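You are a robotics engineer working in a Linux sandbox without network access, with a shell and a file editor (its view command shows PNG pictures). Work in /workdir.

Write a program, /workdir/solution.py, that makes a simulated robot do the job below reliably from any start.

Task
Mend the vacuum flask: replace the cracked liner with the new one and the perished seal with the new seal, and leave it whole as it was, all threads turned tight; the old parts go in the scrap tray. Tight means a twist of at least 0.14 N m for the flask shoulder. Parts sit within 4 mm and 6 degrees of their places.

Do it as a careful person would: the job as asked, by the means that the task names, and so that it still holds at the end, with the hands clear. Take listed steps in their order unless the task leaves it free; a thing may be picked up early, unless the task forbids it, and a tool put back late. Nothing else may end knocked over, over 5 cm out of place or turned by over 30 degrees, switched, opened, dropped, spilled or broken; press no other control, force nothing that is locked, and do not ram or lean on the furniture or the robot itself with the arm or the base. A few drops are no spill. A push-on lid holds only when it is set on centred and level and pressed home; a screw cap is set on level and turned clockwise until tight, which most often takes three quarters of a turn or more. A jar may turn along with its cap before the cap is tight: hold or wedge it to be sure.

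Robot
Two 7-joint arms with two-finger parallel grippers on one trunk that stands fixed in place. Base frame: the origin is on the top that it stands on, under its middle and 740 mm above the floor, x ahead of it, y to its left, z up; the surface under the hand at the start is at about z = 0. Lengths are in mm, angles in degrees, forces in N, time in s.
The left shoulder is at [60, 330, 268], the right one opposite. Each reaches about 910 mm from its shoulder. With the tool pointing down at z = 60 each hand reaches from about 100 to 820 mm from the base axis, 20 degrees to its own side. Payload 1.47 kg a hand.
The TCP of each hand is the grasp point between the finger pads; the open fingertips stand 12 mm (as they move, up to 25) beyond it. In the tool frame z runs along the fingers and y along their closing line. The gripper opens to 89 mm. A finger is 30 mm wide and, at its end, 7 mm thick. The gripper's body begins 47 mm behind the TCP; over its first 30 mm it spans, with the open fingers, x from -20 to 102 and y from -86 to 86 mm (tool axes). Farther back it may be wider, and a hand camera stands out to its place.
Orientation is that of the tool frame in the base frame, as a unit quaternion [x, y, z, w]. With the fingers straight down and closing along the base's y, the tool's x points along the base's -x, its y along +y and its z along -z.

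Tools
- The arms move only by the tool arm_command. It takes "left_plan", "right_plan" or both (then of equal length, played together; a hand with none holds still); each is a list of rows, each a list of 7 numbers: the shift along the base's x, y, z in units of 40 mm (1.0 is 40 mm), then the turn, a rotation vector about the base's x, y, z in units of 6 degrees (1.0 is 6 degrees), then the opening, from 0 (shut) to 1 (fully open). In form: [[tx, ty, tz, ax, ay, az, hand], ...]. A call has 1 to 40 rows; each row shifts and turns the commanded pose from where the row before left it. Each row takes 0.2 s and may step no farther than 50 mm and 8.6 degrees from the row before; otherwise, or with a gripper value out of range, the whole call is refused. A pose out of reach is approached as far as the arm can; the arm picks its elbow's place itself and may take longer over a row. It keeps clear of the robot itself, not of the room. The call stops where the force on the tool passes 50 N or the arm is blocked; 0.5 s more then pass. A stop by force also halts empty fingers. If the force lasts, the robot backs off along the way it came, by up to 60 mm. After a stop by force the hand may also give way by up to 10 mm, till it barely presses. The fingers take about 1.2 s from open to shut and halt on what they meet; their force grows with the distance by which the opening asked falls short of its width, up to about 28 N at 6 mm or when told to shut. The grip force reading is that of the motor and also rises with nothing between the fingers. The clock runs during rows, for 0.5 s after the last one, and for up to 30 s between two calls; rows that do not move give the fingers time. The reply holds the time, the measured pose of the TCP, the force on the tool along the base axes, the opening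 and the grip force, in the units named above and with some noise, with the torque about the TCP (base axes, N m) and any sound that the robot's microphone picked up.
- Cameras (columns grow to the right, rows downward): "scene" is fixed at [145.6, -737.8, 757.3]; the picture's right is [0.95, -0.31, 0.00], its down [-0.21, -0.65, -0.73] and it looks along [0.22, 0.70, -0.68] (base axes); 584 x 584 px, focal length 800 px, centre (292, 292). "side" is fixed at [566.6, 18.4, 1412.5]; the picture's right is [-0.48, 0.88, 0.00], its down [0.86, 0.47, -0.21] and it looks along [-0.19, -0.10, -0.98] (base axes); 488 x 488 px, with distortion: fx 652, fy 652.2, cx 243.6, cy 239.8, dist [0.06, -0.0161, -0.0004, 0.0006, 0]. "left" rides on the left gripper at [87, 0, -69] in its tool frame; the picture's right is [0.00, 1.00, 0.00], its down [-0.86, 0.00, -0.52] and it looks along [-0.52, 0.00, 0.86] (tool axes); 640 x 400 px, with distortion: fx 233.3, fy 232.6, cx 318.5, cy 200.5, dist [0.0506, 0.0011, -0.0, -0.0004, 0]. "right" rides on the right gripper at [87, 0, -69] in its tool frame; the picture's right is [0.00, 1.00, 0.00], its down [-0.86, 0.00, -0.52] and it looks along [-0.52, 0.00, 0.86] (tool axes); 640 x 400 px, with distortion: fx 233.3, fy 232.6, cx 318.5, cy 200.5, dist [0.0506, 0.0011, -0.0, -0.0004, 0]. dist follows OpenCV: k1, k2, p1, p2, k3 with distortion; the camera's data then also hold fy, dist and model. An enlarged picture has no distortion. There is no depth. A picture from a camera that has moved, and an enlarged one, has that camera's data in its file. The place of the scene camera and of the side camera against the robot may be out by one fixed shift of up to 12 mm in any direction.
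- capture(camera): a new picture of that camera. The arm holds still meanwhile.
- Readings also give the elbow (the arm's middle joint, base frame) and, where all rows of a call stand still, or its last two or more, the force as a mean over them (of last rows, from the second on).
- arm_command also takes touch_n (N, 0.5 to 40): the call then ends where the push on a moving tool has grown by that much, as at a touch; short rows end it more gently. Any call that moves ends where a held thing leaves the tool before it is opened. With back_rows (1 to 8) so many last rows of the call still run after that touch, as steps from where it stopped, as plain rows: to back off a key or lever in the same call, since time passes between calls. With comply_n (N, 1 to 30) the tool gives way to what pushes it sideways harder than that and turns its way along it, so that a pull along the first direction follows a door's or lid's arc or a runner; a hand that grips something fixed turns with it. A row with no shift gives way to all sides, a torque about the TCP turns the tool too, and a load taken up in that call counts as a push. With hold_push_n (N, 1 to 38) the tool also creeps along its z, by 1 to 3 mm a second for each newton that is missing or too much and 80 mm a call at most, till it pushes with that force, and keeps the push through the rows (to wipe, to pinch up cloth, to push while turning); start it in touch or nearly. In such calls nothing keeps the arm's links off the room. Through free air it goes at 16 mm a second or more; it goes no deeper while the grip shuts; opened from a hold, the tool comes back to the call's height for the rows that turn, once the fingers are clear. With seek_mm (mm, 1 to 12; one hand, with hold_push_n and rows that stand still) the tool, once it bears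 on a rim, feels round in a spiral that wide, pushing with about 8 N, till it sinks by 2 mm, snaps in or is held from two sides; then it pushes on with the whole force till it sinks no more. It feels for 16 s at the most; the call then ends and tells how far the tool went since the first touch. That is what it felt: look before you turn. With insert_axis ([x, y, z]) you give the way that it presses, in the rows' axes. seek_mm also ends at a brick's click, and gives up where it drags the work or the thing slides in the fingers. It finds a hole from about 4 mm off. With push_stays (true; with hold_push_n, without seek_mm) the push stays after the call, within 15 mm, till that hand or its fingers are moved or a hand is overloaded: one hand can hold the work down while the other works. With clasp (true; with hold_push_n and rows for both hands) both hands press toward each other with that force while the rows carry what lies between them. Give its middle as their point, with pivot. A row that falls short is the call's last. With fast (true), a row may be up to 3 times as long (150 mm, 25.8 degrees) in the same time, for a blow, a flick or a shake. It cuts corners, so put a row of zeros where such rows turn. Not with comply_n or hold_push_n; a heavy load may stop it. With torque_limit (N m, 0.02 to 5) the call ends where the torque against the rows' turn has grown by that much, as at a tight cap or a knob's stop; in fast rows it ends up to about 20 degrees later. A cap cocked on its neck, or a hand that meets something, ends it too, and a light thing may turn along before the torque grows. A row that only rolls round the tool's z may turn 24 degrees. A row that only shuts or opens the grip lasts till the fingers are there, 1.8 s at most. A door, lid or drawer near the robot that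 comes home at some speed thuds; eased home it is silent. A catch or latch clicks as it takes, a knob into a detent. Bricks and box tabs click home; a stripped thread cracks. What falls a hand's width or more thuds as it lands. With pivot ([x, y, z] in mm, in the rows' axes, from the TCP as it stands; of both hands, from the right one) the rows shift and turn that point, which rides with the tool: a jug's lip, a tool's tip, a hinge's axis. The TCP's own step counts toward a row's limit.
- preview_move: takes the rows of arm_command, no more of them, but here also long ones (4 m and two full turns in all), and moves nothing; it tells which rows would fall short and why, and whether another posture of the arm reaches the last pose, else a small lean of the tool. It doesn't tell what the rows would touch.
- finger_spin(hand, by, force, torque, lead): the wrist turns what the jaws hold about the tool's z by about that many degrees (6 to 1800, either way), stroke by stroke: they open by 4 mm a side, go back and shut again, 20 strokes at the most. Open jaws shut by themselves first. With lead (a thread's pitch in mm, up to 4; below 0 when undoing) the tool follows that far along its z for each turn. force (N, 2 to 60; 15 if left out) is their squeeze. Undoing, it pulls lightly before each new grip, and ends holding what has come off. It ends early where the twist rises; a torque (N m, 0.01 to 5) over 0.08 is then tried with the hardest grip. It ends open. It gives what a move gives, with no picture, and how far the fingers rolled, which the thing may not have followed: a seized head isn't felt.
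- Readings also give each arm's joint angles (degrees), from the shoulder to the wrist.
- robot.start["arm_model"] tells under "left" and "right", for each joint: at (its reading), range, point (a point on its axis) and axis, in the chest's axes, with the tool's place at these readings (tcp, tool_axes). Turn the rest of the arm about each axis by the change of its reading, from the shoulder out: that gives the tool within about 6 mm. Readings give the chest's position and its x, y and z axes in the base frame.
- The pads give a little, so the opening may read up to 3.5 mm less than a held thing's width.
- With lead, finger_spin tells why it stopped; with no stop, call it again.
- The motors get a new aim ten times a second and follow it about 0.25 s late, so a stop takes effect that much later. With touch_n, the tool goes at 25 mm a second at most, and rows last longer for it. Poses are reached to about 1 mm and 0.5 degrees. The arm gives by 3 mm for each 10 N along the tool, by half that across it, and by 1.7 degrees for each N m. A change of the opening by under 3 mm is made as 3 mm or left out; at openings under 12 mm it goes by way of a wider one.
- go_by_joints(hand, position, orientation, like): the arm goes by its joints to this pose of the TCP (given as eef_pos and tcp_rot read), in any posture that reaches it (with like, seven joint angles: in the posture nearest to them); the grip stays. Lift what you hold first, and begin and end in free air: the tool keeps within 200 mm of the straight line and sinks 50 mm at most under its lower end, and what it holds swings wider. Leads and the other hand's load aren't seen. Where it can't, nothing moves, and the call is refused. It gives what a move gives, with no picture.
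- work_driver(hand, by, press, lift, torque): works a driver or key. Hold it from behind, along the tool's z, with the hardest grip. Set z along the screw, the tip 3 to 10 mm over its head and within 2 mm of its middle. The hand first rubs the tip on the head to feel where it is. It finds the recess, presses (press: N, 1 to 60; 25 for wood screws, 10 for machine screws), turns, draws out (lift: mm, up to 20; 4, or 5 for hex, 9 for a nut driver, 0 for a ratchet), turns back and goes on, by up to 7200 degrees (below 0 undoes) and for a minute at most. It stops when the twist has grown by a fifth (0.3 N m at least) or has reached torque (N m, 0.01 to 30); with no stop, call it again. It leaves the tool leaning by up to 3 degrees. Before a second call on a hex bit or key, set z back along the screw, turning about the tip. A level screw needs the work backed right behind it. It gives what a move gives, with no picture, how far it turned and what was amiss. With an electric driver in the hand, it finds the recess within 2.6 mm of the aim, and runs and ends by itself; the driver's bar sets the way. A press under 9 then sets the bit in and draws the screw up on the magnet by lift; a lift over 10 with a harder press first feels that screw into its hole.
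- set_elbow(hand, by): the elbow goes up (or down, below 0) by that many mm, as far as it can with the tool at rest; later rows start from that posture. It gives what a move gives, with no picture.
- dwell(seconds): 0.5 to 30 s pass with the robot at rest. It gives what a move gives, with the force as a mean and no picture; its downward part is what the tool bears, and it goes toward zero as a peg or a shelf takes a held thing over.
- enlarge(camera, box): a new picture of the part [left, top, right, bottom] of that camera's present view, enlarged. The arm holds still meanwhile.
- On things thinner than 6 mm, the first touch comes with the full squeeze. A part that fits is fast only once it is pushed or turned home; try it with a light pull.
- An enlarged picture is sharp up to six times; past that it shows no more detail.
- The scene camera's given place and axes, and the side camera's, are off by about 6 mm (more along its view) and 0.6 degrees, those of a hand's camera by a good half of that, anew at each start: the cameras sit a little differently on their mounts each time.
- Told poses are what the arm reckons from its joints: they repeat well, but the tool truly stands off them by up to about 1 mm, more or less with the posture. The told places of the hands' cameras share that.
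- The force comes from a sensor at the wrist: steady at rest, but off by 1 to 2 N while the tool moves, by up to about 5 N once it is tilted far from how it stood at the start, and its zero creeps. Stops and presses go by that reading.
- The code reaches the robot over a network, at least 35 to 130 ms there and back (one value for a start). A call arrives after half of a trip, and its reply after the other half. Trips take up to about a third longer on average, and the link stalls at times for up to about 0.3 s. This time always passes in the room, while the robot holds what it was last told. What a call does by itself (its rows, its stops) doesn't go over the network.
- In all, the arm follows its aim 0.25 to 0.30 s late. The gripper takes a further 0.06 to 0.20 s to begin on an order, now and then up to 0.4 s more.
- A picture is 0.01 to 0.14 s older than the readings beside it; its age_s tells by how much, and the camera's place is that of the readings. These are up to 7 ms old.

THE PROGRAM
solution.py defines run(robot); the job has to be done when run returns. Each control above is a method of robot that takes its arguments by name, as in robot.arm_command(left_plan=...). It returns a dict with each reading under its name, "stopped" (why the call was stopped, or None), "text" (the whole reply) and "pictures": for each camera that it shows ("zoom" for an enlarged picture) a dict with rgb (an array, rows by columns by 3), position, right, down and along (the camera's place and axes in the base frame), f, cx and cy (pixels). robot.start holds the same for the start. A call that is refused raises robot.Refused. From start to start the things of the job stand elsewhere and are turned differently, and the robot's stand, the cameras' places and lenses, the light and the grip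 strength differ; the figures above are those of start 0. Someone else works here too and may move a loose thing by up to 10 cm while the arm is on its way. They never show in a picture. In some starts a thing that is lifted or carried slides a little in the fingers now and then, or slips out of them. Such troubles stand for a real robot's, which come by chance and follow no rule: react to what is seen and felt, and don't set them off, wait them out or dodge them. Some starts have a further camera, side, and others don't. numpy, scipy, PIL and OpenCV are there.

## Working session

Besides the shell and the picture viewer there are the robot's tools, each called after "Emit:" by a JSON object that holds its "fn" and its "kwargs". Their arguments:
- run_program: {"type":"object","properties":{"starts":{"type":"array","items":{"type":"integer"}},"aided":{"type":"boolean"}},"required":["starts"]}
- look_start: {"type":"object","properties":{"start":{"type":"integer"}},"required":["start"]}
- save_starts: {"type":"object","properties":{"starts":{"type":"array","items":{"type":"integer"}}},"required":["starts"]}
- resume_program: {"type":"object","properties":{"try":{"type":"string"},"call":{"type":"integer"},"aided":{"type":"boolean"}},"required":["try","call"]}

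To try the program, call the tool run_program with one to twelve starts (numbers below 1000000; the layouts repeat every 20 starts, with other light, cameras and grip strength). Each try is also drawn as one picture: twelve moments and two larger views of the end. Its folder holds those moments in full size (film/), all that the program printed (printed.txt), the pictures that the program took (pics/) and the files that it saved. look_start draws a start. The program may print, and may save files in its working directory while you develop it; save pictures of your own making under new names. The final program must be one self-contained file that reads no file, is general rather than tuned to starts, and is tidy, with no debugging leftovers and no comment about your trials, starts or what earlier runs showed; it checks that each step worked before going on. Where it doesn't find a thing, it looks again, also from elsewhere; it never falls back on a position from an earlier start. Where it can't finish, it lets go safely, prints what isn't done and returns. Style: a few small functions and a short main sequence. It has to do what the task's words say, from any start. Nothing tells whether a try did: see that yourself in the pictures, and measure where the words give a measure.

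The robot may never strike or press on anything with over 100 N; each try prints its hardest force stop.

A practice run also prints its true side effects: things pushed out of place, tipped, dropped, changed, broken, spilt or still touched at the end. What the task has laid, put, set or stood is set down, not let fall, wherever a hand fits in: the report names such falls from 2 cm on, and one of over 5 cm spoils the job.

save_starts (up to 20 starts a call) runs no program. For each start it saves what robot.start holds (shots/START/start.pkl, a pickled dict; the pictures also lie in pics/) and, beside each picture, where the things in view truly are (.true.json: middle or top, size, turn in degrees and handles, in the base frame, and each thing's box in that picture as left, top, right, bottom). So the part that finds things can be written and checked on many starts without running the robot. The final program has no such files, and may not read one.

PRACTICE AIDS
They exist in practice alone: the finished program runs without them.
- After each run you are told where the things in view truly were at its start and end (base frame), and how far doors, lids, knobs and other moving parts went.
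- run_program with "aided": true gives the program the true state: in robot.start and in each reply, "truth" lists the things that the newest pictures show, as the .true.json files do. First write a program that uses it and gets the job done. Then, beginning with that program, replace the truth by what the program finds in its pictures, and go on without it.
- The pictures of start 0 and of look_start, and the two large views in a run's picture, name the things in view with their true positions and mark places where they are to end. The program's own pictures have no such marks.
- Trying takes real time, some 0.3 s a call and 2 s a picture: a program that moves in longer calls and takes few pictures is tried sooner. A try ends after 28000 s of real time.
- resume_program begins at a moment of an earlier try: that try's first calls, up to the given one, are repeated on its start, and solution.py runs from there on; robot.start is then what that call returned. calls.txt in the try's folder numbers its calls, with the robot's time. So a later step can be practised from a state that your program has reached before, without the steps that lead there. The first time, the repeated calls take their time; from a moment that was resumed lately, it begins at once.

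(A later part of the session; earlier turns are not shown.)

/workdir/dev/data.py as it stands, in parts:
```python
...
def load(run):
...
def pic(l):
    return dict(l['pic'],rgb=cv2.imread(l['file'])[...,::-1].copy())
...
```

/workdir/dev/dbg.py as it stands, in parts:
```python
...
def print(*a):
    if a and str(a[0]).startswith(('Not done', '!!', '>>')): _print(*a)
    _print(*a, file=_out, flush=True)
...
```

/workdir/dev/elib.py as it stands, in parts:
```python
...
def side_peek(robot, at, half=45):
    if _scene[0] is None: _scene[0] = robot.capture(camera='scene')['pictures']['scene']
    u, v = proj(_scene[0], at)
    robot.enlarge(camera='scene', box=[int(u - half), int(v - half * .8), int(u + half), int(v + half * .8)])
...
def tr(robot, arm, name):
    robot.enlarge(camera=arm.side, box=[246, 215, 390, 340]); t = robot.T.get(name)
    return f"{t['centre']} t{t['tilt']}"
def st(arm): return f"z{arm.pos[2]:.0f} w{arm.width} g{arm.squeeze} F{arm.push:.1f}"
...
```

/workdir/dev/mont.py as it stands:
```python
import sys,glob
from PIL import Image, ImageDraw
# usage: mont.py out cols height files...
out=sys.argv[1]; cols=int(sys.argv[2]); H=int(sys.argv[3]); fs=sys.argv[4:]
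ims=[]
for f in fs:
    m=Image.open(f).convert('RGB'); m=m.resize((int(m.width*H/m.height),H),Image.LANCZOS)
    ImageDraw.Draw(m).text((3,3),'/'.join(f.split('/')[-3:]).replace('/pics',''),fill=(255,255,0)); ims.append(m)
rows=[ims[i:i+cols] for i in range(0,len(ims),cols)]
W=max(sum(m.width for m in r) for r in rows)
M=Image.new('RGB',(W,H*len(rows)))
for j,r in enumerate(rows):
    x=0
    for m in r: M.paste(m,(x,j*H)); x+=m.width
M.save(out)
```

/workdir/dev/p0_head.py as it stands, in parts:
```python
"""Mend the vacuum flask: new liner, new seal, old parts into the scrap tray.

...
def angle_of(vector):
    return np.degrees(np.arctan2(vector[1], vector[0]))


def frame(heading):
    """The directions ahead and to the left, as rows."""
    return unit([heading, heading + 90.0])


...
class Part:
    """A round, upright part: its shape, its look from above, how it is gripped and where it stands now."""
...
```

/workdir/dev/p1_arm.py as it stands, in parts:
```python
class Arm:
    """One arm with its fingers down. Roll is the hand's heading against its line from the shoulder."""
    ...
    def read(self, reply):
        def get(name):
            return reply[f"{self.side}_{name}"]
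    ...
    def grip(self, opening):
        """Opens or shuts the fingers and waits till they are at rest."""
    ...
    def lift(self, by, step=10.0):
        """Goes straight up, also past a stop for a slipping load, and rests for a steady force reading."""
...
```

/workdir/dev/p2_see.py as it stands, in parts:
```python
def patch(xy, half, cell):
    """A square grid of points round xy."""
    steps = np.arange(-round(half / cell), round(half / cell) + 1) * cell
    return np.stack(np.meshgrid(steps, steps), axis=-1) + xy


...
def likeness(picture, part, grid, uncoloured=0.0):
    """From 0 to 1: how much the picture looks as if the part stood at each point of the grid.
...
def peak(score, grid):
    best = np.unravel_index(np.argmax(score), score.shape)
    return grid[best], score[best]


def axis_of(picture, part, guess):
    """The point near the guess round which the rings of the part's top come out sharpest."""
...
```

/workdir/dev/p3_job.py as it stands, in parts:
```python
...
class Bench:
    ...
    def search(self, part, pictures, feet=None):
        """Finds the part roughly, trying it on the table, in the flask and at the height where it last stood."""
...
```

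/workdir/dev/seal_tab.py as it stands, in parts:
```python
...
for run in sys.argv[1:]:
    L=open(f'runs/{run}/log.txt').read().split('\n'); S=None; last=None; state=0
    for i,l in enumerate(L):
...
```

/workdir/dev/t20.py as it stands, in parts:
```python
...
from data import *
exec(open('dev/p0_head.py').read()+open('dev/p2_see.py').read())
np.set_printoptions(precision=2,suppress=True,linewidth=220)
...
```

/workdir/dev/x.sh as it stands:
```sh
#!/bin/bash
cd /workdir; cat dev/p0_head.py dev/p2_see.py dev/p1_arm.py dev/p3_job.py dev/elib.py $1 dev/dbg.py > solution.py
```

View /workdir/v/m.png

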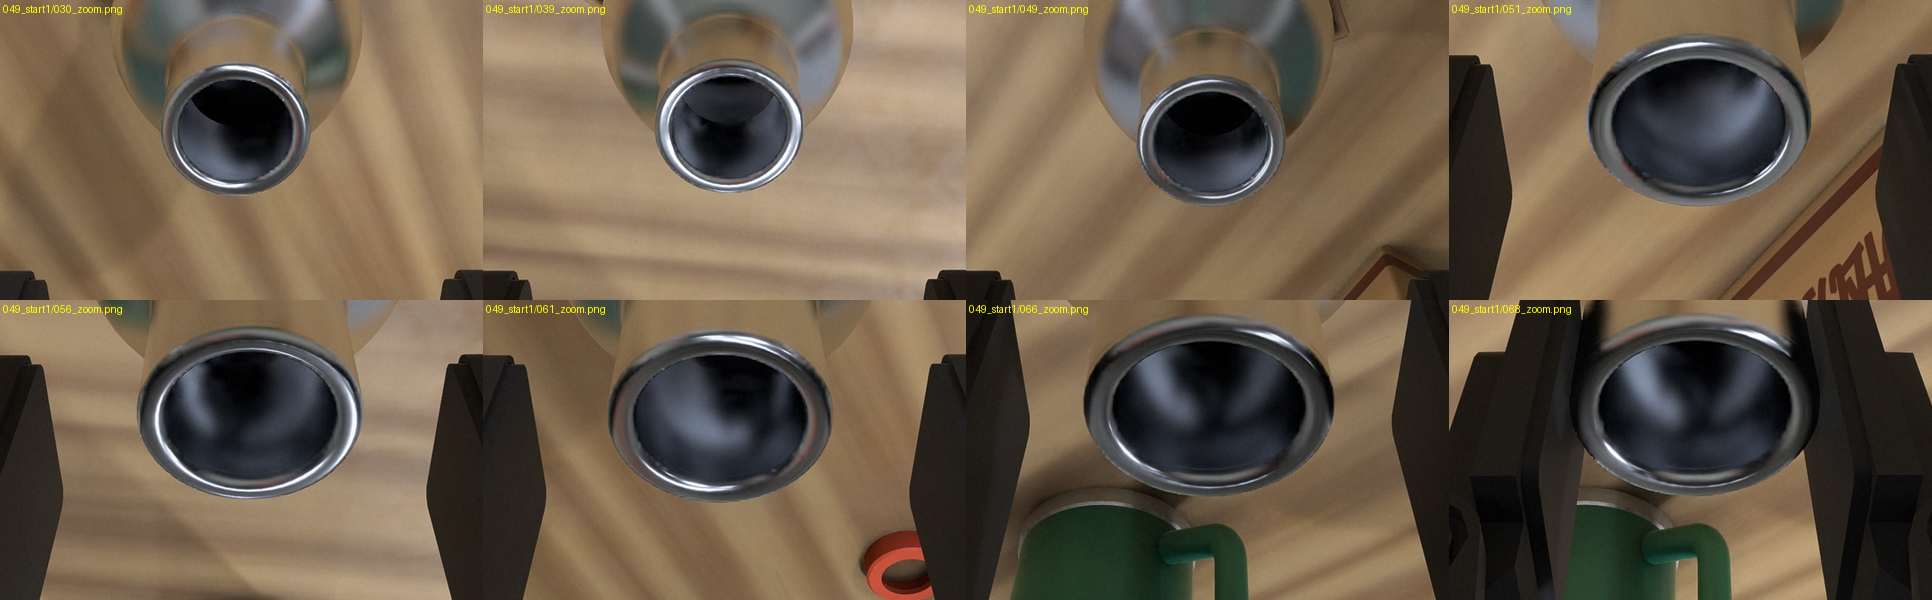

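```bash
cd /workdir && cat > dev/t22.py <<'E'
import sys,re; sys.path.insert(0,'dev')
exec(open('dev/p0_head.py').read()); exec(open('dev/p2_see.py').read())
from data import *
np.set_printoptions(precision=2,suppress=True)
liner=Part("new liner",185,39,(14,17.5),("grey",0,12),seat=10,foot=4)
for run in sys.argv[1:]:
    L=load(run); txt=open(run+'/log.txt').read()
    loc=np.array(re.search(r'>> LOC \[(.*?)\]',txt)[1].split(),float); tags=re.findall(r'LOOK (.*)',txt)
    cam=re.findall(r'LOCATED new liner .* cam (.*)',txt)[-1]
    print(run,loc,cam); R={}
    for tag,l in zip(tags,L[-16:]):
        p=pic(l); grid=patch(loc,40,0.5)
        xy,s=peak(likeness(p,liner,grid,uncoloured=1),grid); xy=axis_of(p,liner,xy)
        rot=Rotation.from_quat(l['rot']); h=angle_of(rot.apply([1,0,0])); F=frame(h)
        loc3=rot.inv().apply(np.r_[xy,189]-l['pos'])
        print(f'{tag:12s} h{h:5.0f} s{s:.2f} base',xy-loc,'hand',loc3,'tcp-loc',np.array(l['pos'][:2])-loc,'tilt',np.degrees(rot.apply([0,0,1])[:2]))
        R.setdefault(tag.split()[0],[]).append((xy-loc,F))
    for d in ('90','20'):
        A=np.vstack([np.hstack([np.eye(2),F.T]) for _,F in R[d]]); b=np.concatenate([x for x,_ in R[d]])
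        sol=np.linalg.lstsq(A,b,rcond=None)[0]; print(' depth',d,'axis-loc',sol[:2],'cam ahead,left',sol[2:],'res',b-A@sol)
E
python3 dev/t22.py runs/049_start1 runs/049_start4 runs/049_start7 runs/049_start13
```

```text
runs/049_start1 [ 426.1 -297.1] [1.19, -0.44, -0.0, 0.0]
90 -120      h -115 s0.65 base [-1.32 -3.15] hand [ 4.03 -0.46 90.31] tcp-loc [0.1 0.8] tilt [-0.1  -0.06]
90 -60       h  -55 s0.76 base [ 2.12 -3.5 ] hand [ 4.12 -0.43 90.5 ] tcp-loc [-0.5 -0.2] tilt [-0.05 -0.1 ]
90 0         h    5 s0.75 base [ 4.62 -0.31] hand [ 4.81  0.46 90.41] tcp-loc [-0.4 -0.1] tilt [ 0.12 -0.11]
90 60        h   65 s0.74 base [2.31 2.66] hand [ 3.23  0.49 90.11] tcp-loc [ 0.1 -0.1] tilt [0.25 0.03]
90 120       h  125 s0.62 base [-0.6   3.29] hand [ 2.26  1.25 89.61] tcp-loc [-0.5  0.4] tilt [0.11 0.2 ]
20 120       h  125 s0.59 base [-1.92  5.  ] hand [ 5.87  1.5  20.01] tcp-loc [ 0.2 -0.7] tilt [0.05 0.1 ]
20 60        h   65 s0.66 base [3.16 4.27] hand [ 5.31  0.53 19.91] tcp-loc [ 0.5 -0.4] tilt [-0.12  0.19]
20 0         h    5 s0.65 base [ 5.63 -0.44] hand [ 5.35  0.93 20.18] tcp-loc [0.3 0. ] tilt [-0.23 -0.01]
20 -60       h  -55 s0.60 base [ 3.58 -5.28] hand [ 5.81  0.2  19.98] tcp-loc [ 0.4 -0.5] tilt [0.   0.26]
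20 -120      h -115 s0.58 base [-2.3  -4.84] hand [ 5.48  0.1  19.78] tcp-loc [0.1 0. ] tilt [-0.03  0.25]
free -45     h  -40 s0.54 base [ 5.36 -4.84] hand [ 7.26 -0.17  5.7 ] tcp-loc [-0.3 -0.3] tilt [-0.19 -0.18]
clamped -45  h  -40 s0.56 base [ 5.1  -5.03] hand [7.24 0.22 5.9 ] tcp-loc [-0.3 -0.2] tilt [-0.19 -0.18]
after -45    h  -40 s0.53 base [ 5.33 -4.82] hand [ 7.29 -0.08  5.9 ] tcp-loc [-0.3 -0.2] tilt [-0.19 -0.18]
free 45      h   50 s0.64 base [5.   4.01] hand [6.73 1.02 5.5 ] tcp-loc [-0.1 -0.5] tilt [-0.05  0.1 ]
clamped 45   h   50 s0.60 base [4.5  4.11] hand [5.9  0.05 6.4 ] tcp-loc [ 0.7 -0.4] tilt [-0.2   0.16]
after 45     h   50 s0.66 base [5.5 4.1] hand [6.58 1.03 5.89] tcp-loc [ 0.5 -0.3] tilt [-0.2   0.16]
 depth 90 axis-loc [ 0.7  -0.14] cam ahead,left [ 3.56 -0.6 ] res [ 0.01 -0.03 -0.12 -0.09  0.31  0.12 -0.45 -0.17  0.24  0.17]
 depth 20 axis-loc [ 0.53 -0.23] cam ahead,left [ 5.44 -0.64] res [ 0.14  0.41 -0.23 -0.17 -0.38 -0.06  0.44 -0.23  0.03  0.06]
runs/049_start4 [ 473.2 -157. ] [-3.23, 2.1, 0.0, -0.0]
90 -120      h  -97 s0.71 base [3.64 1.83] hand [-1.57 -3.21 90.41] tcp-loc [0.  0.7] tilt [ 0.16 -0.01]
90 -60       h  -38 s0.80 base [0.56 3.  ] hand [-1.29 -2.03 90.41] tcp-loc [0.4 0.2] tilt [-0.03  0.25]
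90 0         h   22 s0.80 base [-2.26  1.54] hand [-1.51 -2.41 90.1 ] tcp-loc [0.2 0.1] tilt [-0.09 -0.13]
90 60        h   82 s0.78 base [-2.89 -1.51] hand [-1.65 -2.17 90.3 ] tcp-loc [-0.4 -0.3] tilt [-0.08  0.09]
90 120       h  143 s0.72 base [ 0.5 -2.5] hand [-1.5  -2.11 90.09] tcp-loc [ 0.3 -0.2] tilt [0.18 0.18]
20 120       h  143 s0.73 base [-0.32 -2.17] hand [-1.7  -2.11 19.79] tcp-loc [-0.4  0.5] tilt [0.04 0.11]
20 60        h   82 s0.76 base [-2.96 -0.59] hand [-1.58 -2.53 19.7 ] tcp-loc [-0.3  0.7] tilt [ 0.15 -0.17]
20 0         h   23 s0.72 base [-1.26  2.14] hand [-0.59 -2.39 19.9 ] tcp-loc [0.2 0.2] tilt [ 0.02 -0.11]
20 -60       h  -37 s0.69 base [1.87 2.5 ] hand [-0.04 -2.84 19.71] tcp-loc [0.1 0.2] tilt [0.25 0.04]
20 -120      h  -97 s0.68 base [3.56 0.53] hand [-0.37 -3.21 20.2 ] tcp-loc [0.3 0.6] tilt [ 0.08 -0.09]
free -45     h  -22 s0.70 base [1.85 2.5 ] hand [ 0.44 -2.54  6.3 ] tcp-loc [0.5 0.3] tilt [-0.2   0.16]
clamped -45  h  -22 s0.63 base [0.39 2.57] hand [-0.94 -2.05  6.51] tcp-loc [0.5 0.3] tilt [-0.2   0.16]
after -45    h  -22 s0.69 base [1.78 2.5 ] hand [ 0.38 -2.52  6.5 ] tcp-loc [0.5 0.3] tilt [-0.2   0.16]
free 45      h   68 s0.74 base [-2.57  0.68] hand [-0.86 -2.2   6.1 ] tcp-loc [-0.2  0.6] tilt [-0.03  0.25]
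clamped 45   h   68 s0.67 base [-3.    0.38] hand [-0.47 -2.83  6.31] tcp-loc [-0.2 -0.3] tilt [-0.1   0.35]
after 45     h   68 s0.74 base [-2.35  0.35] hand [-0.67 -2.34  6.21] tcp-loc [0.1 0.1] tilt [-0.29 -0.19]
 depth 90 axis-loc [0.45 0.14] cam ahead,left [-1.89  2.56] res [ 0.41  0.15  0.05 -0.32  0.01 -0.24 -0.56 -0.12  0.1   0.53]
 depth 20 axis-loc [0.54 0.02] cam ahead,left [-0.78  2.8 ] res [ 0.23  0.51 -0.62 -0.21 -0.   -0.17  0.26 -0.22  0.14  0.09]
runs/049_start7 [ 495.6 -380.1] [1.3, -0.11, -0.01, 0.01]
90 -120      h -127 s0.73 base [-1.26 -1.5 ] hand [ 1.65  0.32 89.6 ] tcp-loc [-0.1 -0.2] tilt [ 0.05 -0.1 ]
90 -60       h  -67 s0.82 base [ 0.82 -2.11] hand [ 2.25  0.25 89.91] tcp-loc [0.1 0.3] tilt [ 0.03 -0.16]
90 0         h   -7 s0.81 base [ 3.22 -0.5 ] hand [ 3.49  0.4  90.2 ] tcp-loc [-0.2  0.3] tilt [0. 0.]
90 60        h   53 s0.80 base [1.7  1.65] hand [ 2.08  0.4  90.1 ] tcp-loc [-0.1  0.3] tilt [ 0.15 -0.05]
90 120       h  114 s0.76 base [0.  2.5] hand [ 1.99  1.31 89.9 ] tcp-loc [-0.5  0. ] tilt [0.06 0.1 ]
20 120       h  114 s0.74 base [-0.43  3.63] hand [ 3.81  1.27 20.71] tcp-loc [-0.1 -0.4] tilt [0.06 0.1 ]
20 60        h   53 s0.78 base [2.72 2.19] hand [ 2.88  0.98 20.3 ] tcp-loc [0.2 0.5] tilt [ 0.05 -0.1 ]
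20 0         h   -7 s0.72 base [ 3.09 -1.  ] hand [ 3.02  0.91 20.1 ] tcp-loc [0.2 0.3] tilt [-0.01 -0.11]
20 -60       h  -66 s0.73 base [ 1.14 -3.56] hand [ 3.92  0.68 20.  ] tcp-loc [0.2 0.3] tilt [0. 0.]
20 -120      h -127 s0.70 base [-2.12 -2.14] hand [ 3.3   0.59 20.  ] tcp-loc [0.3 0.2] tilt [ 0.05 -0.1 ]
free -45     h  -52 s0.70 base [ 2.5 -4. ] hand [4.99 0.61 5.7 ] tcp-loc [-0.1  0.3] tilt [0. 0.]
clamped -45  h  -52 s0.62 base [ 2.17 -4.13] hand [4.83 1.03 6.  ] tcp-loc [0.  0.3] tilt [0. 0.]
after -45    h  -52 s0.70 base [ 2.5 -4. ] hand [4.92 0.69 6.  ] tcp-loc [0.  0.3] tilt [0. 0.]
free 45      h   38 s0.76 base [3.5  1.59] hand [3.46 0.46 5.6 ] tcp-loc [ 0.5 -0.2] tilt [0. 0.]
clamped 45   h   38 s0.67 base [2.7 2.5] hand [ 3.59 -0.33  5.9 ] tcp-loc [0.1 0. ] tilt [-0.04  0.11]
after 45     h   38 s0.76 base [3.41 1.49] hand [3.52 0.91 5.8 ] tcp-loc [0.1 0. ] tilt [-0.04  0.11]
 depth 90 axis-loc [0.44 0.14] cam ahead,left [ 2.33 -0.38] res [-0.    0.01 -0.2   0.05  0.5   0.01 -0.44 -0.14  0.14  0.07]
 depth 20 axis-loc [0.24 0.04] cam ahead,left [ 3.31 -0.69] res [ 0.02  0.29 -0.04 -0.1  -0.35  0.04  0.21 -0.3   0.16  0.07]
runs/049_start13 [ 515.8 -139.5] [1.14, 0.86, -0.02, -0.02]
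90 -120      h  -97 s0.80 base [ 2.1  -0.62] hand [ 0.13 -2.17 89.3 ] tcp-loc [ 0.1 -0.1] tilt [-0.09 -0.08]
90 -60       h  -37 s0.85 base [1.58 0.5 ] hand [ 0.4  -1.14 90.1 ] tcp-loc [ 0.4 -0.1] tilt [ 0.11 -0.04]
90 0         h   22 s0.85 base [0.11 1.21] hand [ 0.76 -1.49 90.2 ] tcp-loc [-0.2 -0.5] tilt [0.11 0.02]
90 60        h   82 s0.84 base [-1.45  0.5 ] hand [-0.21 -1.95 89.9 ] tcp-loc [0.5 0.2] tilt [0.01 0.16]
90 120       h  143 s0.77 base [-1.  -0.5] hand [ 0.2  -1.43 90.2 ] tcp-loc [-0.2  0.4] tilt [0.15 0.07]
20 120       h  143 s0.79 base [-0.47 -0.83] hand [-0.17 -0.67 19.7 ] tcp-loc [-0.2 -0.2] tilt [0. 0.]
20 60        h   82 s0.78 base [-1.36  0.  ] hand [ 0.2  -1.19 20.7 ] tcp-loc [-0.2 -0.3] tilt [-0.01 -0.16]
20 0         h   23 s0.78 base [-0.   0.3] hand [ 0.41 -0.24 20.  ] tcp-loc [-0.2 -0.1] tilt [-0.25  0.07]
20 -60       h  -37 s0.76 base [1.58 0.38] hand [ 0.88 -1.11 20.51] tcp-loc [0.1 0.1] tilt [ 0.29 -0.22]
20 -120      h  -97 s0.74 base [ 1.5  -0.62] hand [ 0.31 -1.35 20.1 ] tcp-loc [ 0.2 -0.2] tilt [0.01 0.16]
free -45     h  -23 s0.68 base [1.73 0.5 ] hand [ 1.35 -1.31  6.  ] tcp-loc [ 0.  -0.2] tilt [-0.2   0.16]
clamped -45  h  -23 s0.64 base [1.15 1.58] hand [ 0.37 -2.18  6.1 ] tcp-loc [ 0.  -0.3] tilt [-0.2   0.16]
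after -45    h  -23 s0.68 base [1.5 1. ] hand [ 0.91 -1.77  6.1 ] tcp-loc [ 0.  -0.3] tilt [-0.2   0.16]
free 45      h   68 s0.76 base [-1.16 -0.  ] hand [-0.37 -0.89  5.8 ] tcp-loc [-0.2  0. ] tilt [0. 0.]
clamped 45   h   68 s0.71 base [-1.07 -0.28] hand [-0.62 -0.79  5.9 ] tcp-loc [-0.1  0. ] tilt [0. 0.]
after 45     h   68 s0.76 base [-1.09 -0.  ] hand [-0.38 -0.91  5.9 ] tcp-loc [-0.1  0. ] tilt [0. 0.]
 depth 90 axis-loc [ 0.29 -0.09] cam ahead,left [0.49 1.46] res [ 0.43  0.14  0.02 -0.27 -0.07 -0.24 -0.36 -0.08 -0.02  0.46]
 depth 20 axis-loc [ 0.3  -0.39] cam ahead,left [0.22 1.17] res [ 0.13  0.35 -0.52  0.02 -0.06 -0.48  0.39 -0.03  0.07  0.14]
```

```bash
cd /workdir
python3 - <<'E'
import glob,cv2,numpy as np
fs=sorted(glob.glob('runs/049_start7/pics/*zoom*.png'))[-6:]
a,b=[cv2.imread(fs[i]) for i in (1,4)]
print(a.shape)
m=np.hstack([a,b,(0.5*a+0.5*b).astype(np.uint8)]); m=(255*(m/255.)**0.6).astype(np.uint8)
cv2.imwrite('v/m.png',cv2.resize(m,None,fx=1500/m.shape[1],fy=1500/m.shape[1],interpolation=cv2.INTER_AREA))
E
python3 - <<'E'
import re,glob,numpy as np
rows={}
for f in glob.glob('/workdir/runs/048*/log.txt'):
    side='r'
    for l in open(f):
        m=re.match(r'\s*\d+ (\w) enlarge',l)
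        if m: side=m[1]
        m=re.match(r'\s+LOCATED (.*?) \[(.*?), (.*?)\] err \[(.*?)\]',l)
        if m:
            xy=np.array([float(m[2]),float(m[3])]); e=np.array(m[4].split(),float)
            if np.linalg.norm(e)>3: continue
            u=xy-[60,-330 if side=='r' else 330]; u/=np.linalg.norm(u)
            rows.setdefault(m[1],[]).append((e@u,e@[-u[1],u[0]]))
for k,v in rows.items(): print(k,len(v),np.mean(v,0).round(2),np.std(v,0).round(2))
E
```

```text
(397, 640, 3)
flask cover 10 [-0.43  0.09] [0.88 0.96]
flask shoulder 35 [-0.28 -0.51] [1.2  1.21]
perished seal 11 [0.04 0.12] [0.84 1.16]
cracked liner 11 [-0.29 -0.54] [0.8  1.08]
new liner 20 [-0.46  0.09] [0.77 1.04]
flask body 10 [-0.14 -0.03] [0.8  1.09]
new seal 78 [-0.   -0.24] [0.92 0.98]
```

View /workdir/v/m.png

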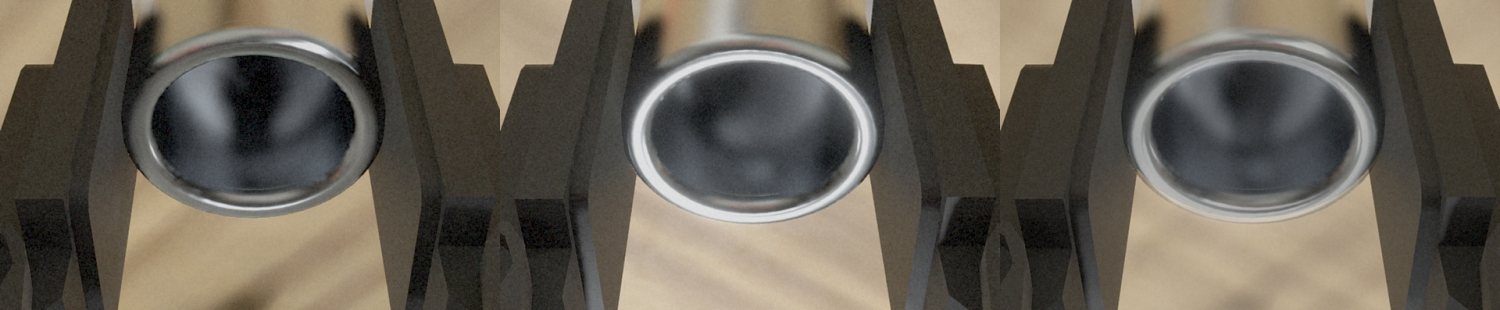

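```bash
cd /workdir && cat > dev/e11.py <<'E'


def run(robot):
    arm = Arm(robot, 'right'); arm.opening = 42; at = np.array([306., 110, 200]); N = 'new seal'
    def show(tag):
        side_peek(robot, at); print('>>', tag, st(arm), tr(robot, arm, N), robot.T.get('new liner', {}).get('centre'))
    show('before')
    arm.grip(38); show('38')
    arm.lift(8.4, step=3); show('up')
    arm.lift(8.4, step=3); show('up')
    arm.lift(8.4, step=3); show('up')
    arm.grip(0); show('shut')
E
dev/x.sh dev/e11.py
```

```text
(no output)
```

Emit:
{"fn": "resume_program", "kwargs": {"try": "048_start4", "call": 246, "aided": true}}

```text
start 4: the program ran to its end; ended at 508 s after 20 calls; force stops 0; side effects: none; picture: runs/050_start4/film.png
truly, at the start (base frame, mm): flask body middle [282.0, 94.0, 68.0], turned -149.0 degrees; new liner middle [475.0, -156.0, 96.0], turned -82.0 degrees; new seal middle [188.0, -211.0, 6.0], turned -66.0 degrees; flask cover middle [304.0, 108.0, 207.0], turned -149.0 degrees; flask shoulder middle [304.0, 108.0, 166.0], turned -149.0 degrees; scrap tray top [333.0, 300.0, 4.0], turned 90.0 degrees; scrap tray middle [333.0, 300.0, 18.0], turned -90.0 degrees; flask leaflet middle [587.0, 203.0, 133.0], turned -93.0 degrees; liner carton middle [475.0, -156.0, 25.0], turned -82.0 degrees
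truly, at the end (base frame, mm): flask body middle [291.0, 89.0, 68.0], turned -126.0 degrees; new liner middle [305.0, 111.0, 103.0], turned -43.0 degrees; new seal middle [412.0, 172.0, 6.0], turned -17.0 degrees; pouring ring middle [156.0, -15.0, 88.0], turned 71.0 degrees; cork stopper middle [155.0, -16.0, 84.0], turned 71.0 degrees; flask cover middle [307.0, -77.0, 36.0], turned -168.0 degrees; flask shoulder middle [156.0, -14.0, 43.0], turned 71.0 degrees; cracked liner middle [294.0, 303.0, 97.0], turned -96.0 degrees; scrap tray top [333.0, 300.0, 4.0], turned 90.0 degrees; scrap tray middle [333.0, 300.0, 18.0], turned -90.0 degrees; flask leaflet middle [587.0, 203.0, 133.0], turned -93.0 degrees; liner carton middle [475.0, -156.0, 25.0], turned -82.0 degrees
>> before z214 w42.0 g0.9 F-0.2 [307.0, 116.0, 206.0] t35 [305.0, 111.0, 103.0]
>> 38 z214 w42.4 g14.4 F-0.2 [309.0, 118.0, 198.0] t44 [305.0, 111.0, 103.0]
>> up z222 w42.4 g16.4 F-0.2 [309.0, 118.0, 201.0] t44 [305.0, 111.0, 103.0]
>> up z232 w38.0 g0.0 F-0.3 [412.0, 172.0, 6.0] t180 [305.0, 111.0, 103.0]
>> up z240 w38.0 g0.0 F-0.3 [412.0, 172.0, 6.0] t180 [305.0, 111.0, 103.0]
>> shut z240 w0.0 g22.6 F-0.3 [412.0, 172.0, 6.0] t180 [305.0, 111.0, 103.0]
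```

```bash
cd /workdir && ls runs/050_start4/pics/*.png | tail -14 && python3 dev/mont.py v/m.png 4 280 $(ls runs/050_start4/pics/*zoom*.png | tail -12 | head -8)
```

```text
runs/050_start4/pics/288_scene.png
runs/050_start4/pics/289_zoom.png
runs/050_start4/pics/290_zoom.png
runs/050_start4/pics/292_zoom.png
runs/050_start4/pics/293_zoom.png
runs/050_start4/pics/296_zoom.png
runs/050_start4/pics/297_zoom.png
runs/050_start4/pics/300_zoom.png
runs/050_start4/pics/301_zoom.png
runs/050_start4/pics/303_zoom.png
runs/050_start4/pics/304_zoom.png
runs/050_start4/pics/306_zoom.png
runs/050_start4/pics/307_zoom.png
```

View /workdir/v/m.png

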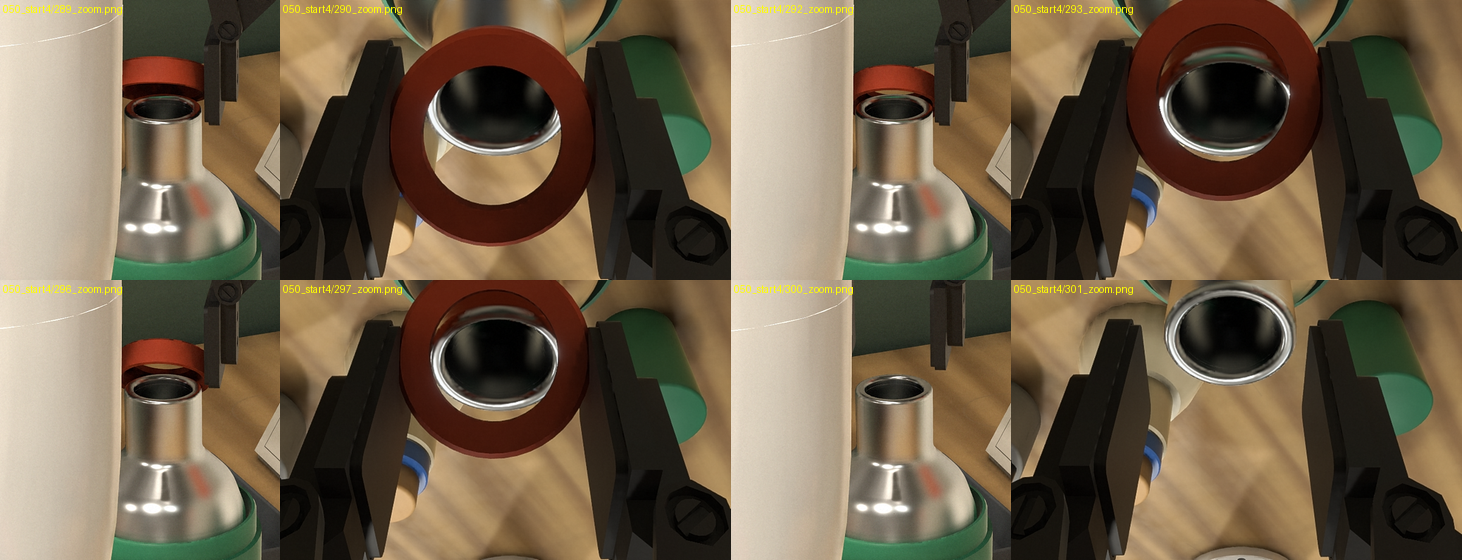

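```bash
cd /workdir
for d in runs/048*; do echo $d; awk '/^STEP/{s=$2} /T flask body/{printf "%s:%s/%s ", substr(s,1,9), $8, $10}' $d/log.txt | cut -c1-330; echo; done; grep -h "TIGHT\|SCREW" runs/048_start7/log.txt runs/048_start2/log.txt | cut -c1-100 | head -50
```

```text
runs/048_start0
:-68.0/0 unscrew_t:-46.0/0 fit_the_l:/ fit_the_l:/ screw_the:25.0/0 screw_the:75.0/0 screw_the:144.0/0 screw_the:159.0/0 screw_the:-133.0/0 screw_the:-122.0/0 screw_the:-54.0/0 screw_the:-37.0/0 screw_the:-22.0/91 

runs/048_start1
:-86.0/0 unscrew_t:-65.0/0 fit_the_l:/ fit_the_l:/ 

runs/048_start10
:-48.0/0 unscrew_t:-25.0/0 scrap_the:-25.0/0 fit_the_l:/ fit_the_l:/ 

runs/048_start13
:-109.0/0 unscrew_t:-84.0/0 fit_the_l:/ fit_the_l:/ screw_the:41.0/90 

runs/048_start2
:-130.0/0 unscrew_t:-117.0/0 fit_the_l:/ fit_the_l:/ screw_the:-117.0/0 screw_the:-12.0/90 

runs/048_start3
:-90.0/0 unscrew_t:-69.0/0 fit_the_l:/ fit_the_l:/ screw_the:7.0/0 screw_the:28.0/0 screw_the:-97.0/0 screw_the:-80.0/0 screw_the:60.0/91 

runs/048_start4
:-149.0/0 unscrew_t:-126.0/0 fit_the_l:/ fit_the_l:/ fit_the_s:-124.0/0 

runs/048_start5
:-96.0/0 unscrew_t:-87.0/0 fit_the_l:/ fit_the_l:/ screw_the:152.0/0 screw_the:151.0/0 screw_the:149.0/0 screw_the:46.0/0 

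runs/048_start7
:-69.0/0 unscrew_t:-49.0/0 fit_the_l:/ fit_the_l:/ screw_the:67.0/90 

runs/048_start9
:-90.0/0 unscrew_t:-83.0/0 fit_the_l:/ fit_the_l:/ screw_the:-39.0/90 

   UNSCREW 744.3059936758808 stopped in row 21 (right hand): the torque grew by the amount asked; th
   SCREW 260.0 [248.9 -33.5 201.2] 0.0 None
   SCREW 520.0 [249.1 -37.2 198.6] 0.02 None
   SCREW 717.9957973400643 [247.6 -36.2 197.1] 0.01 stopped in row 23 (right hand): the torque grew 
   TIGHT -69.99579734006429 0.14 27.95
   TIGHT -71.99579734006429 0.16 28.06
   TIGHT -73.99579734006429 0.18 28.11
   TIGHT -75.99579734006429 0.16 28.14
   TIGHT -77.99579734006429 0.18 27.2
   TIGHT -79.99579734006429 0.36 29.18
   UNSCREW 738.0815472458678 stopped in row 20 (right hand): the torque grew by the amount asked; th
   SCREW 35.45870522779876 [202.1  69.  202.7] 0.02 stopped in row 9 (right hand): the torque grew b
   TIGHT 92.54129477220124 0.0 27.41
   TIGHT 90.54129477220124 0.04 27.25
   TIGHT 88.54129477220124 0.04 26.73
   TIGHT 86.54129477220124 0.02 26.38
   TIGHT 84.54129477220124 0.02 26.59
   TIGHT 82.54129477220124 0.02 26.48
   TIGHT 80.54129477220124 0.01 27.93
   TIGHT 78.54129477220124 0.04 25.54
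   TIGHT 76.54129477220124 0.04 27.0
   TIGHT 74.54129477220124 0.03 27.24
   TIGHT 72.54129477220124 0.04 27.07
   TIGHT 70.54129477220124 0.02 28.55
   TIGHT 68.54129477220124 0.03 27.0
   TIGHT 66.54129477220124 0.02 27.18
   TIGHT 64.54129477220124 0.03 26.96
   TIGHT 62.54129477220124 0.02 27.06
   TIGHT 60.54129477220124 0.04 28.78
   TIGHT 58.54129477220124 0.04 26.19
   TIGHT 56.54129477220124 0.05 28.25
   TIGHT 54.54129477220124 0.04 26.97
   UNSCREW 41.26662725753519 stopped in row 7 (right hand): the torque grew by the amount asked; the
   SCREW 260.0 [209.6  73.1 201.1] 0.04 None
   SCREW 520.0 [206.9  73.6 198.1] 0.04 None
   SCREW 730.3573072766264 [208.8  72.  195.6] 0.04 stopped in row 24 (right hand): the torque grew 
   TIGHT -82.35730727662637 0.09 28.99
   TIGHT -84.35730727662637 0.12 26.48
   TIGHT -86.35730727662637 0.17 27.71
   TIGHT -88.35730727662637 0.16 27.9
   TIGHT -90.35730727662637 0.2 27.88
   TIGHT -92.35730727662637 0.21 27.84
   TIGHT -94.35730727662637 0.21 26.84
   TIGHT -96.35730727662637 0.17 28.64
   TIGHT -98.35730727662637 0.25 28.69
```

```bash
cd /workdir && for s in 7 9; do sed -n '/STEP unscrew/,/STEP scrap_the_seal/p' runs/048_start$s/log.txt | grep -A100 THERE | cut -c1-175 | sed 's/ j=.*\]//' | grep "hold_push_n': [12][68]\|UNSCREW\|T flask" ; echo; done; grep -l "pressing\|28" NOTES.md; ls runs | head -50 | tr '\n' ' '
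```

```text
  47  100.2 r 9 {'hold_push_n': 28} p=[250.4, -37.6, 193.7] h=-57 F=[-2.2, -4.4, 28.5] M=[-0.39, 0.44, -0.22] w=51.7 g=27.0
  48  104.8 r 20 {'hold_push_n': 16, 'torque_limit': 0.08} p=[251.1, -35.4, 196.1] h=-173 F=[2.6, 2.3, 17.0] M=[-0.31, 0.13, -0.06] w=51.7 g=27.3 j=[60, -21, -3, 144, -1, 57, 
  54  123.9 r 21 {'hold_push_n': 16, 'torque_limit': 0.08} p=[249.5, -37.1, 201.1] h=-173 F=[0.5, 0.4, 16.0] M=[-0.23, 0.08, -0.05] w=51.2 g=27.4 j=[58, -22, -1, 143, 0, 58, -
  60  143.1 r 21 {'hold_push_n': 16, 'torque_limit': 0.08} p=[249.3, -38.7, 204.2] h=151 F=[-0.1, -0.1, 1.1] M=[-0.05, 0.0, -0.02] w=51.2 g=27.9 j=[51, -23, 6, 143, 3, 59, -96
   UNSCREW 744.3059936758808 stopped in row 21 (right hand): the torque grew by the amount asked; the commanded pose is now the measured one -0.84
      T flask body [266.0, -58.0, 68.0] yaw -49.0 tilt 0 [0.0, 135.0]
      T flask shoulder [356.0, -480.0, 43.0] yaw 136.0 tilt 0 [0.0, 86.0]
   SIGHT flask shoulder [353.88, -478.42] 

  49  104.4 r 9 {'hold_push_n': 28} p=[432.9, 97.7, 193.9] h=-66 F=[-4.5, -3.0, 27.6] M=[-0.41, 0.49, -0.17] w=50.4 g=26.4
  50  109.1 r 20 {'hold_push_n': 16, 'torque_limit': 0.08} p=[432.6, 97.5, 195.8] h=179 F=[-0.2, 1.2, 15.9] M=[-0.34, 0.03, -0.03] w=50.4 g=26.7 j=[31, 21, 21, 97, -8, 64, -12
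  56  128.7 r 21 {'hold_push_n': 16, 'torque_limit': 0.08} p=[432.4, 96.3, 200.9] h=179 F=[-1.6, -3.6, 16.1] M=[-0.3, 0.04, -0.05] w=51.6 g=28.0 j=[27, 21, 26, 96, -10, 64, -1
  62  147.3 r 21 {'hold_push_n': 16, 'torque_limit': 0.08} p=[432.3, 96.7, 203.4] h=135 F=[0.8, 0.0, 1.1] M=[-0.09, 0.06, -0.03] w=50.8 g=26.7
   UNSCREW 736.5876588113447 stopped in row 20 (right hand): the torque grew by the amount asked; the commanded pose is now the measured one -0.51
      T flask body [435.0, 71.0, 68.0] yaw -83.0 tilt 0 [0.0, 135.0]
      T flask shoulder [275.0, -49.0, 43.0] yaw -132.0 tilt 0 [0.0, 86.0]
   SIGHT flask shoulder [273.32, -51.38] 

002_start0 003_start0 004_start0 005_start0 006_start0 007_start0 008_start0 009_start0 010_start0 011_start0 012_start0 013_start0 014_start0 015_start0 016_start0 017_start1 018_start1 019_start1 020_start1 021_start0 021_start1 022_start1 023_start1 024_start1 025_start1 026_start1 027_start1 028_start1 029_start1 030_start0 030_start10 030_start2 030_start3 030_start4 030_start5 030_start6 030_start7 030_start8 030_start9 031_start0 032_start0 032_start1 032_start11 032_start13 032_start2 032_start5 032_start6 032_start9 033_start0 033_start1 
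```

```bash
cd /workdir && for d in runs/03[0-9]* runs/04[0-7]*; do if grep -q "put_the_cover_on" $d/log.txt 2>/dev/null; then echo $d $(awk '/^STEP/{s=$2} /T flask body/{printf "%s:%s/%s ", substr(s,1,9), $8, $10}' $d/log.txt | sed 's/fit_the_l:\/ //g' | cut -c1-130) $(grep TIGHT $d/log.txt | awk '{printf "%s ", $3}' | cut -c1-100); fi; done
```

```text
runs/033_start11 :-94.0/0 unscrew_t:-76.0/0 put_the_c:-89.0/0 0.1 0.12 0.16 0.12 0.17 0.17 0.18 0.22 0.25
```

```bash
cd /workdir && cat > dev/e11.py <<'E'


def run(robot):
    arm = Arm(robot, 'right'); arm.opening = 42; N = 'new seal'
    for o in SEQ:
        arm.grip(o); a = st(arm) + ' ' + tr(robot, arm, N); arm.lift(8.4, step=3)
        print('>>', o, a, '=>', st(arm), tr(robot, arm, N))
SEQ = (42, 0, 0)
E
dev/x.sh dev/e11.py
```

```text
(no output)
```

Emit:
{"fn": "resume_program", "kwargs": {"try": "048_start4", "call": 246, "aided": true}}

```text
start 4: the program ran to its end; ended at 506 s after 12 calls; force stops 0; side effects: new seal is still touched; picture: runs/051_start4/film.png
truly, at the start (base frame, mm): flask body middle [282.0, 94.0, 68.0], turned -149.0 degrees; new liner middle [475.0, -156.0, 96.0], turned -82.0 degrees; new seal middle [188.0, -211.0, 6.0], turned -66.0 degrees; flask cover middle [304.0, 108.0, 207.0], turned -149.0 degrees; flask shoulder middle [304.0, 108.0, 166.0], turned -149.0 degrees; scrap tray top [333.0, 300.0, 4.0], turned 90.0 degrees; scrap tray middle [333.0, 300.0, 18.0], turned -90.0 degrees; flask leaflet middle [587.0, 203.0, 133.0], turned -93.0 degrees; liner carton middle [475.0, -156.0, 25.0], turned -82.0 degrees
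truly, at the end (base frame, mm): flask body middle [291.0, 89.0, 68.0], turned -126.0 degrees; new liner middle [305.0, 111.0, 103.0], turned -42.0 degrees; new seal middle [308.0, 117.0, 219.0], turned -45.0 degrees; pouring ring middle [156.0, -15.0, 88.0], turned 71.0 degrees; cork stopper middle [155.0, -16.0, 84.0], turned 71.0 degrees; flask cover middle [307.0, -77.0, 36.0], turned -168.0 degrees; flask shoulder middle [156.0, -14.0, 43.0], turned 71.0 degrees; cracked liner middle [294.0, 303.0, 97.0], turned -96.0 degrees; perished seal middle [384.0, 306.0, 10.0], turned -146.0 degrees; scrap tray top [333.0, 300.0, 4.0], turned 90.0 degrees; scrap tray middle [333.0, 300.0, 18.0], turned -90.0 degrees; flask leaflet middle [587.0, 203.0, 133.0], turned -93.0 degrees; liner carton middle [475.0, -156.0, 25.0], turned -82.0 degrees
>> 42 z214 w42.0 g0.9 F-0.3 [307.0, 116.0, 206.0] t34 => z222 w42.0 g0.8 F-0.3 [307.0, 116.0, 213.0] t34
>> 0 z223 w20.4 g27.7 F0.2 [308.0, 117.0, 203.0] t12 => z230 w20.4 g27.6 F-0.3 [308.0, 117.0, 210.0] t12
>> 0 z230 w20.4 g28.1 F-0.4 [308.0, 117.0, 210.0] t12 => z239 w20.4 g27.7 F-0.3 [308.0, 117.0, 219.0] t12
```

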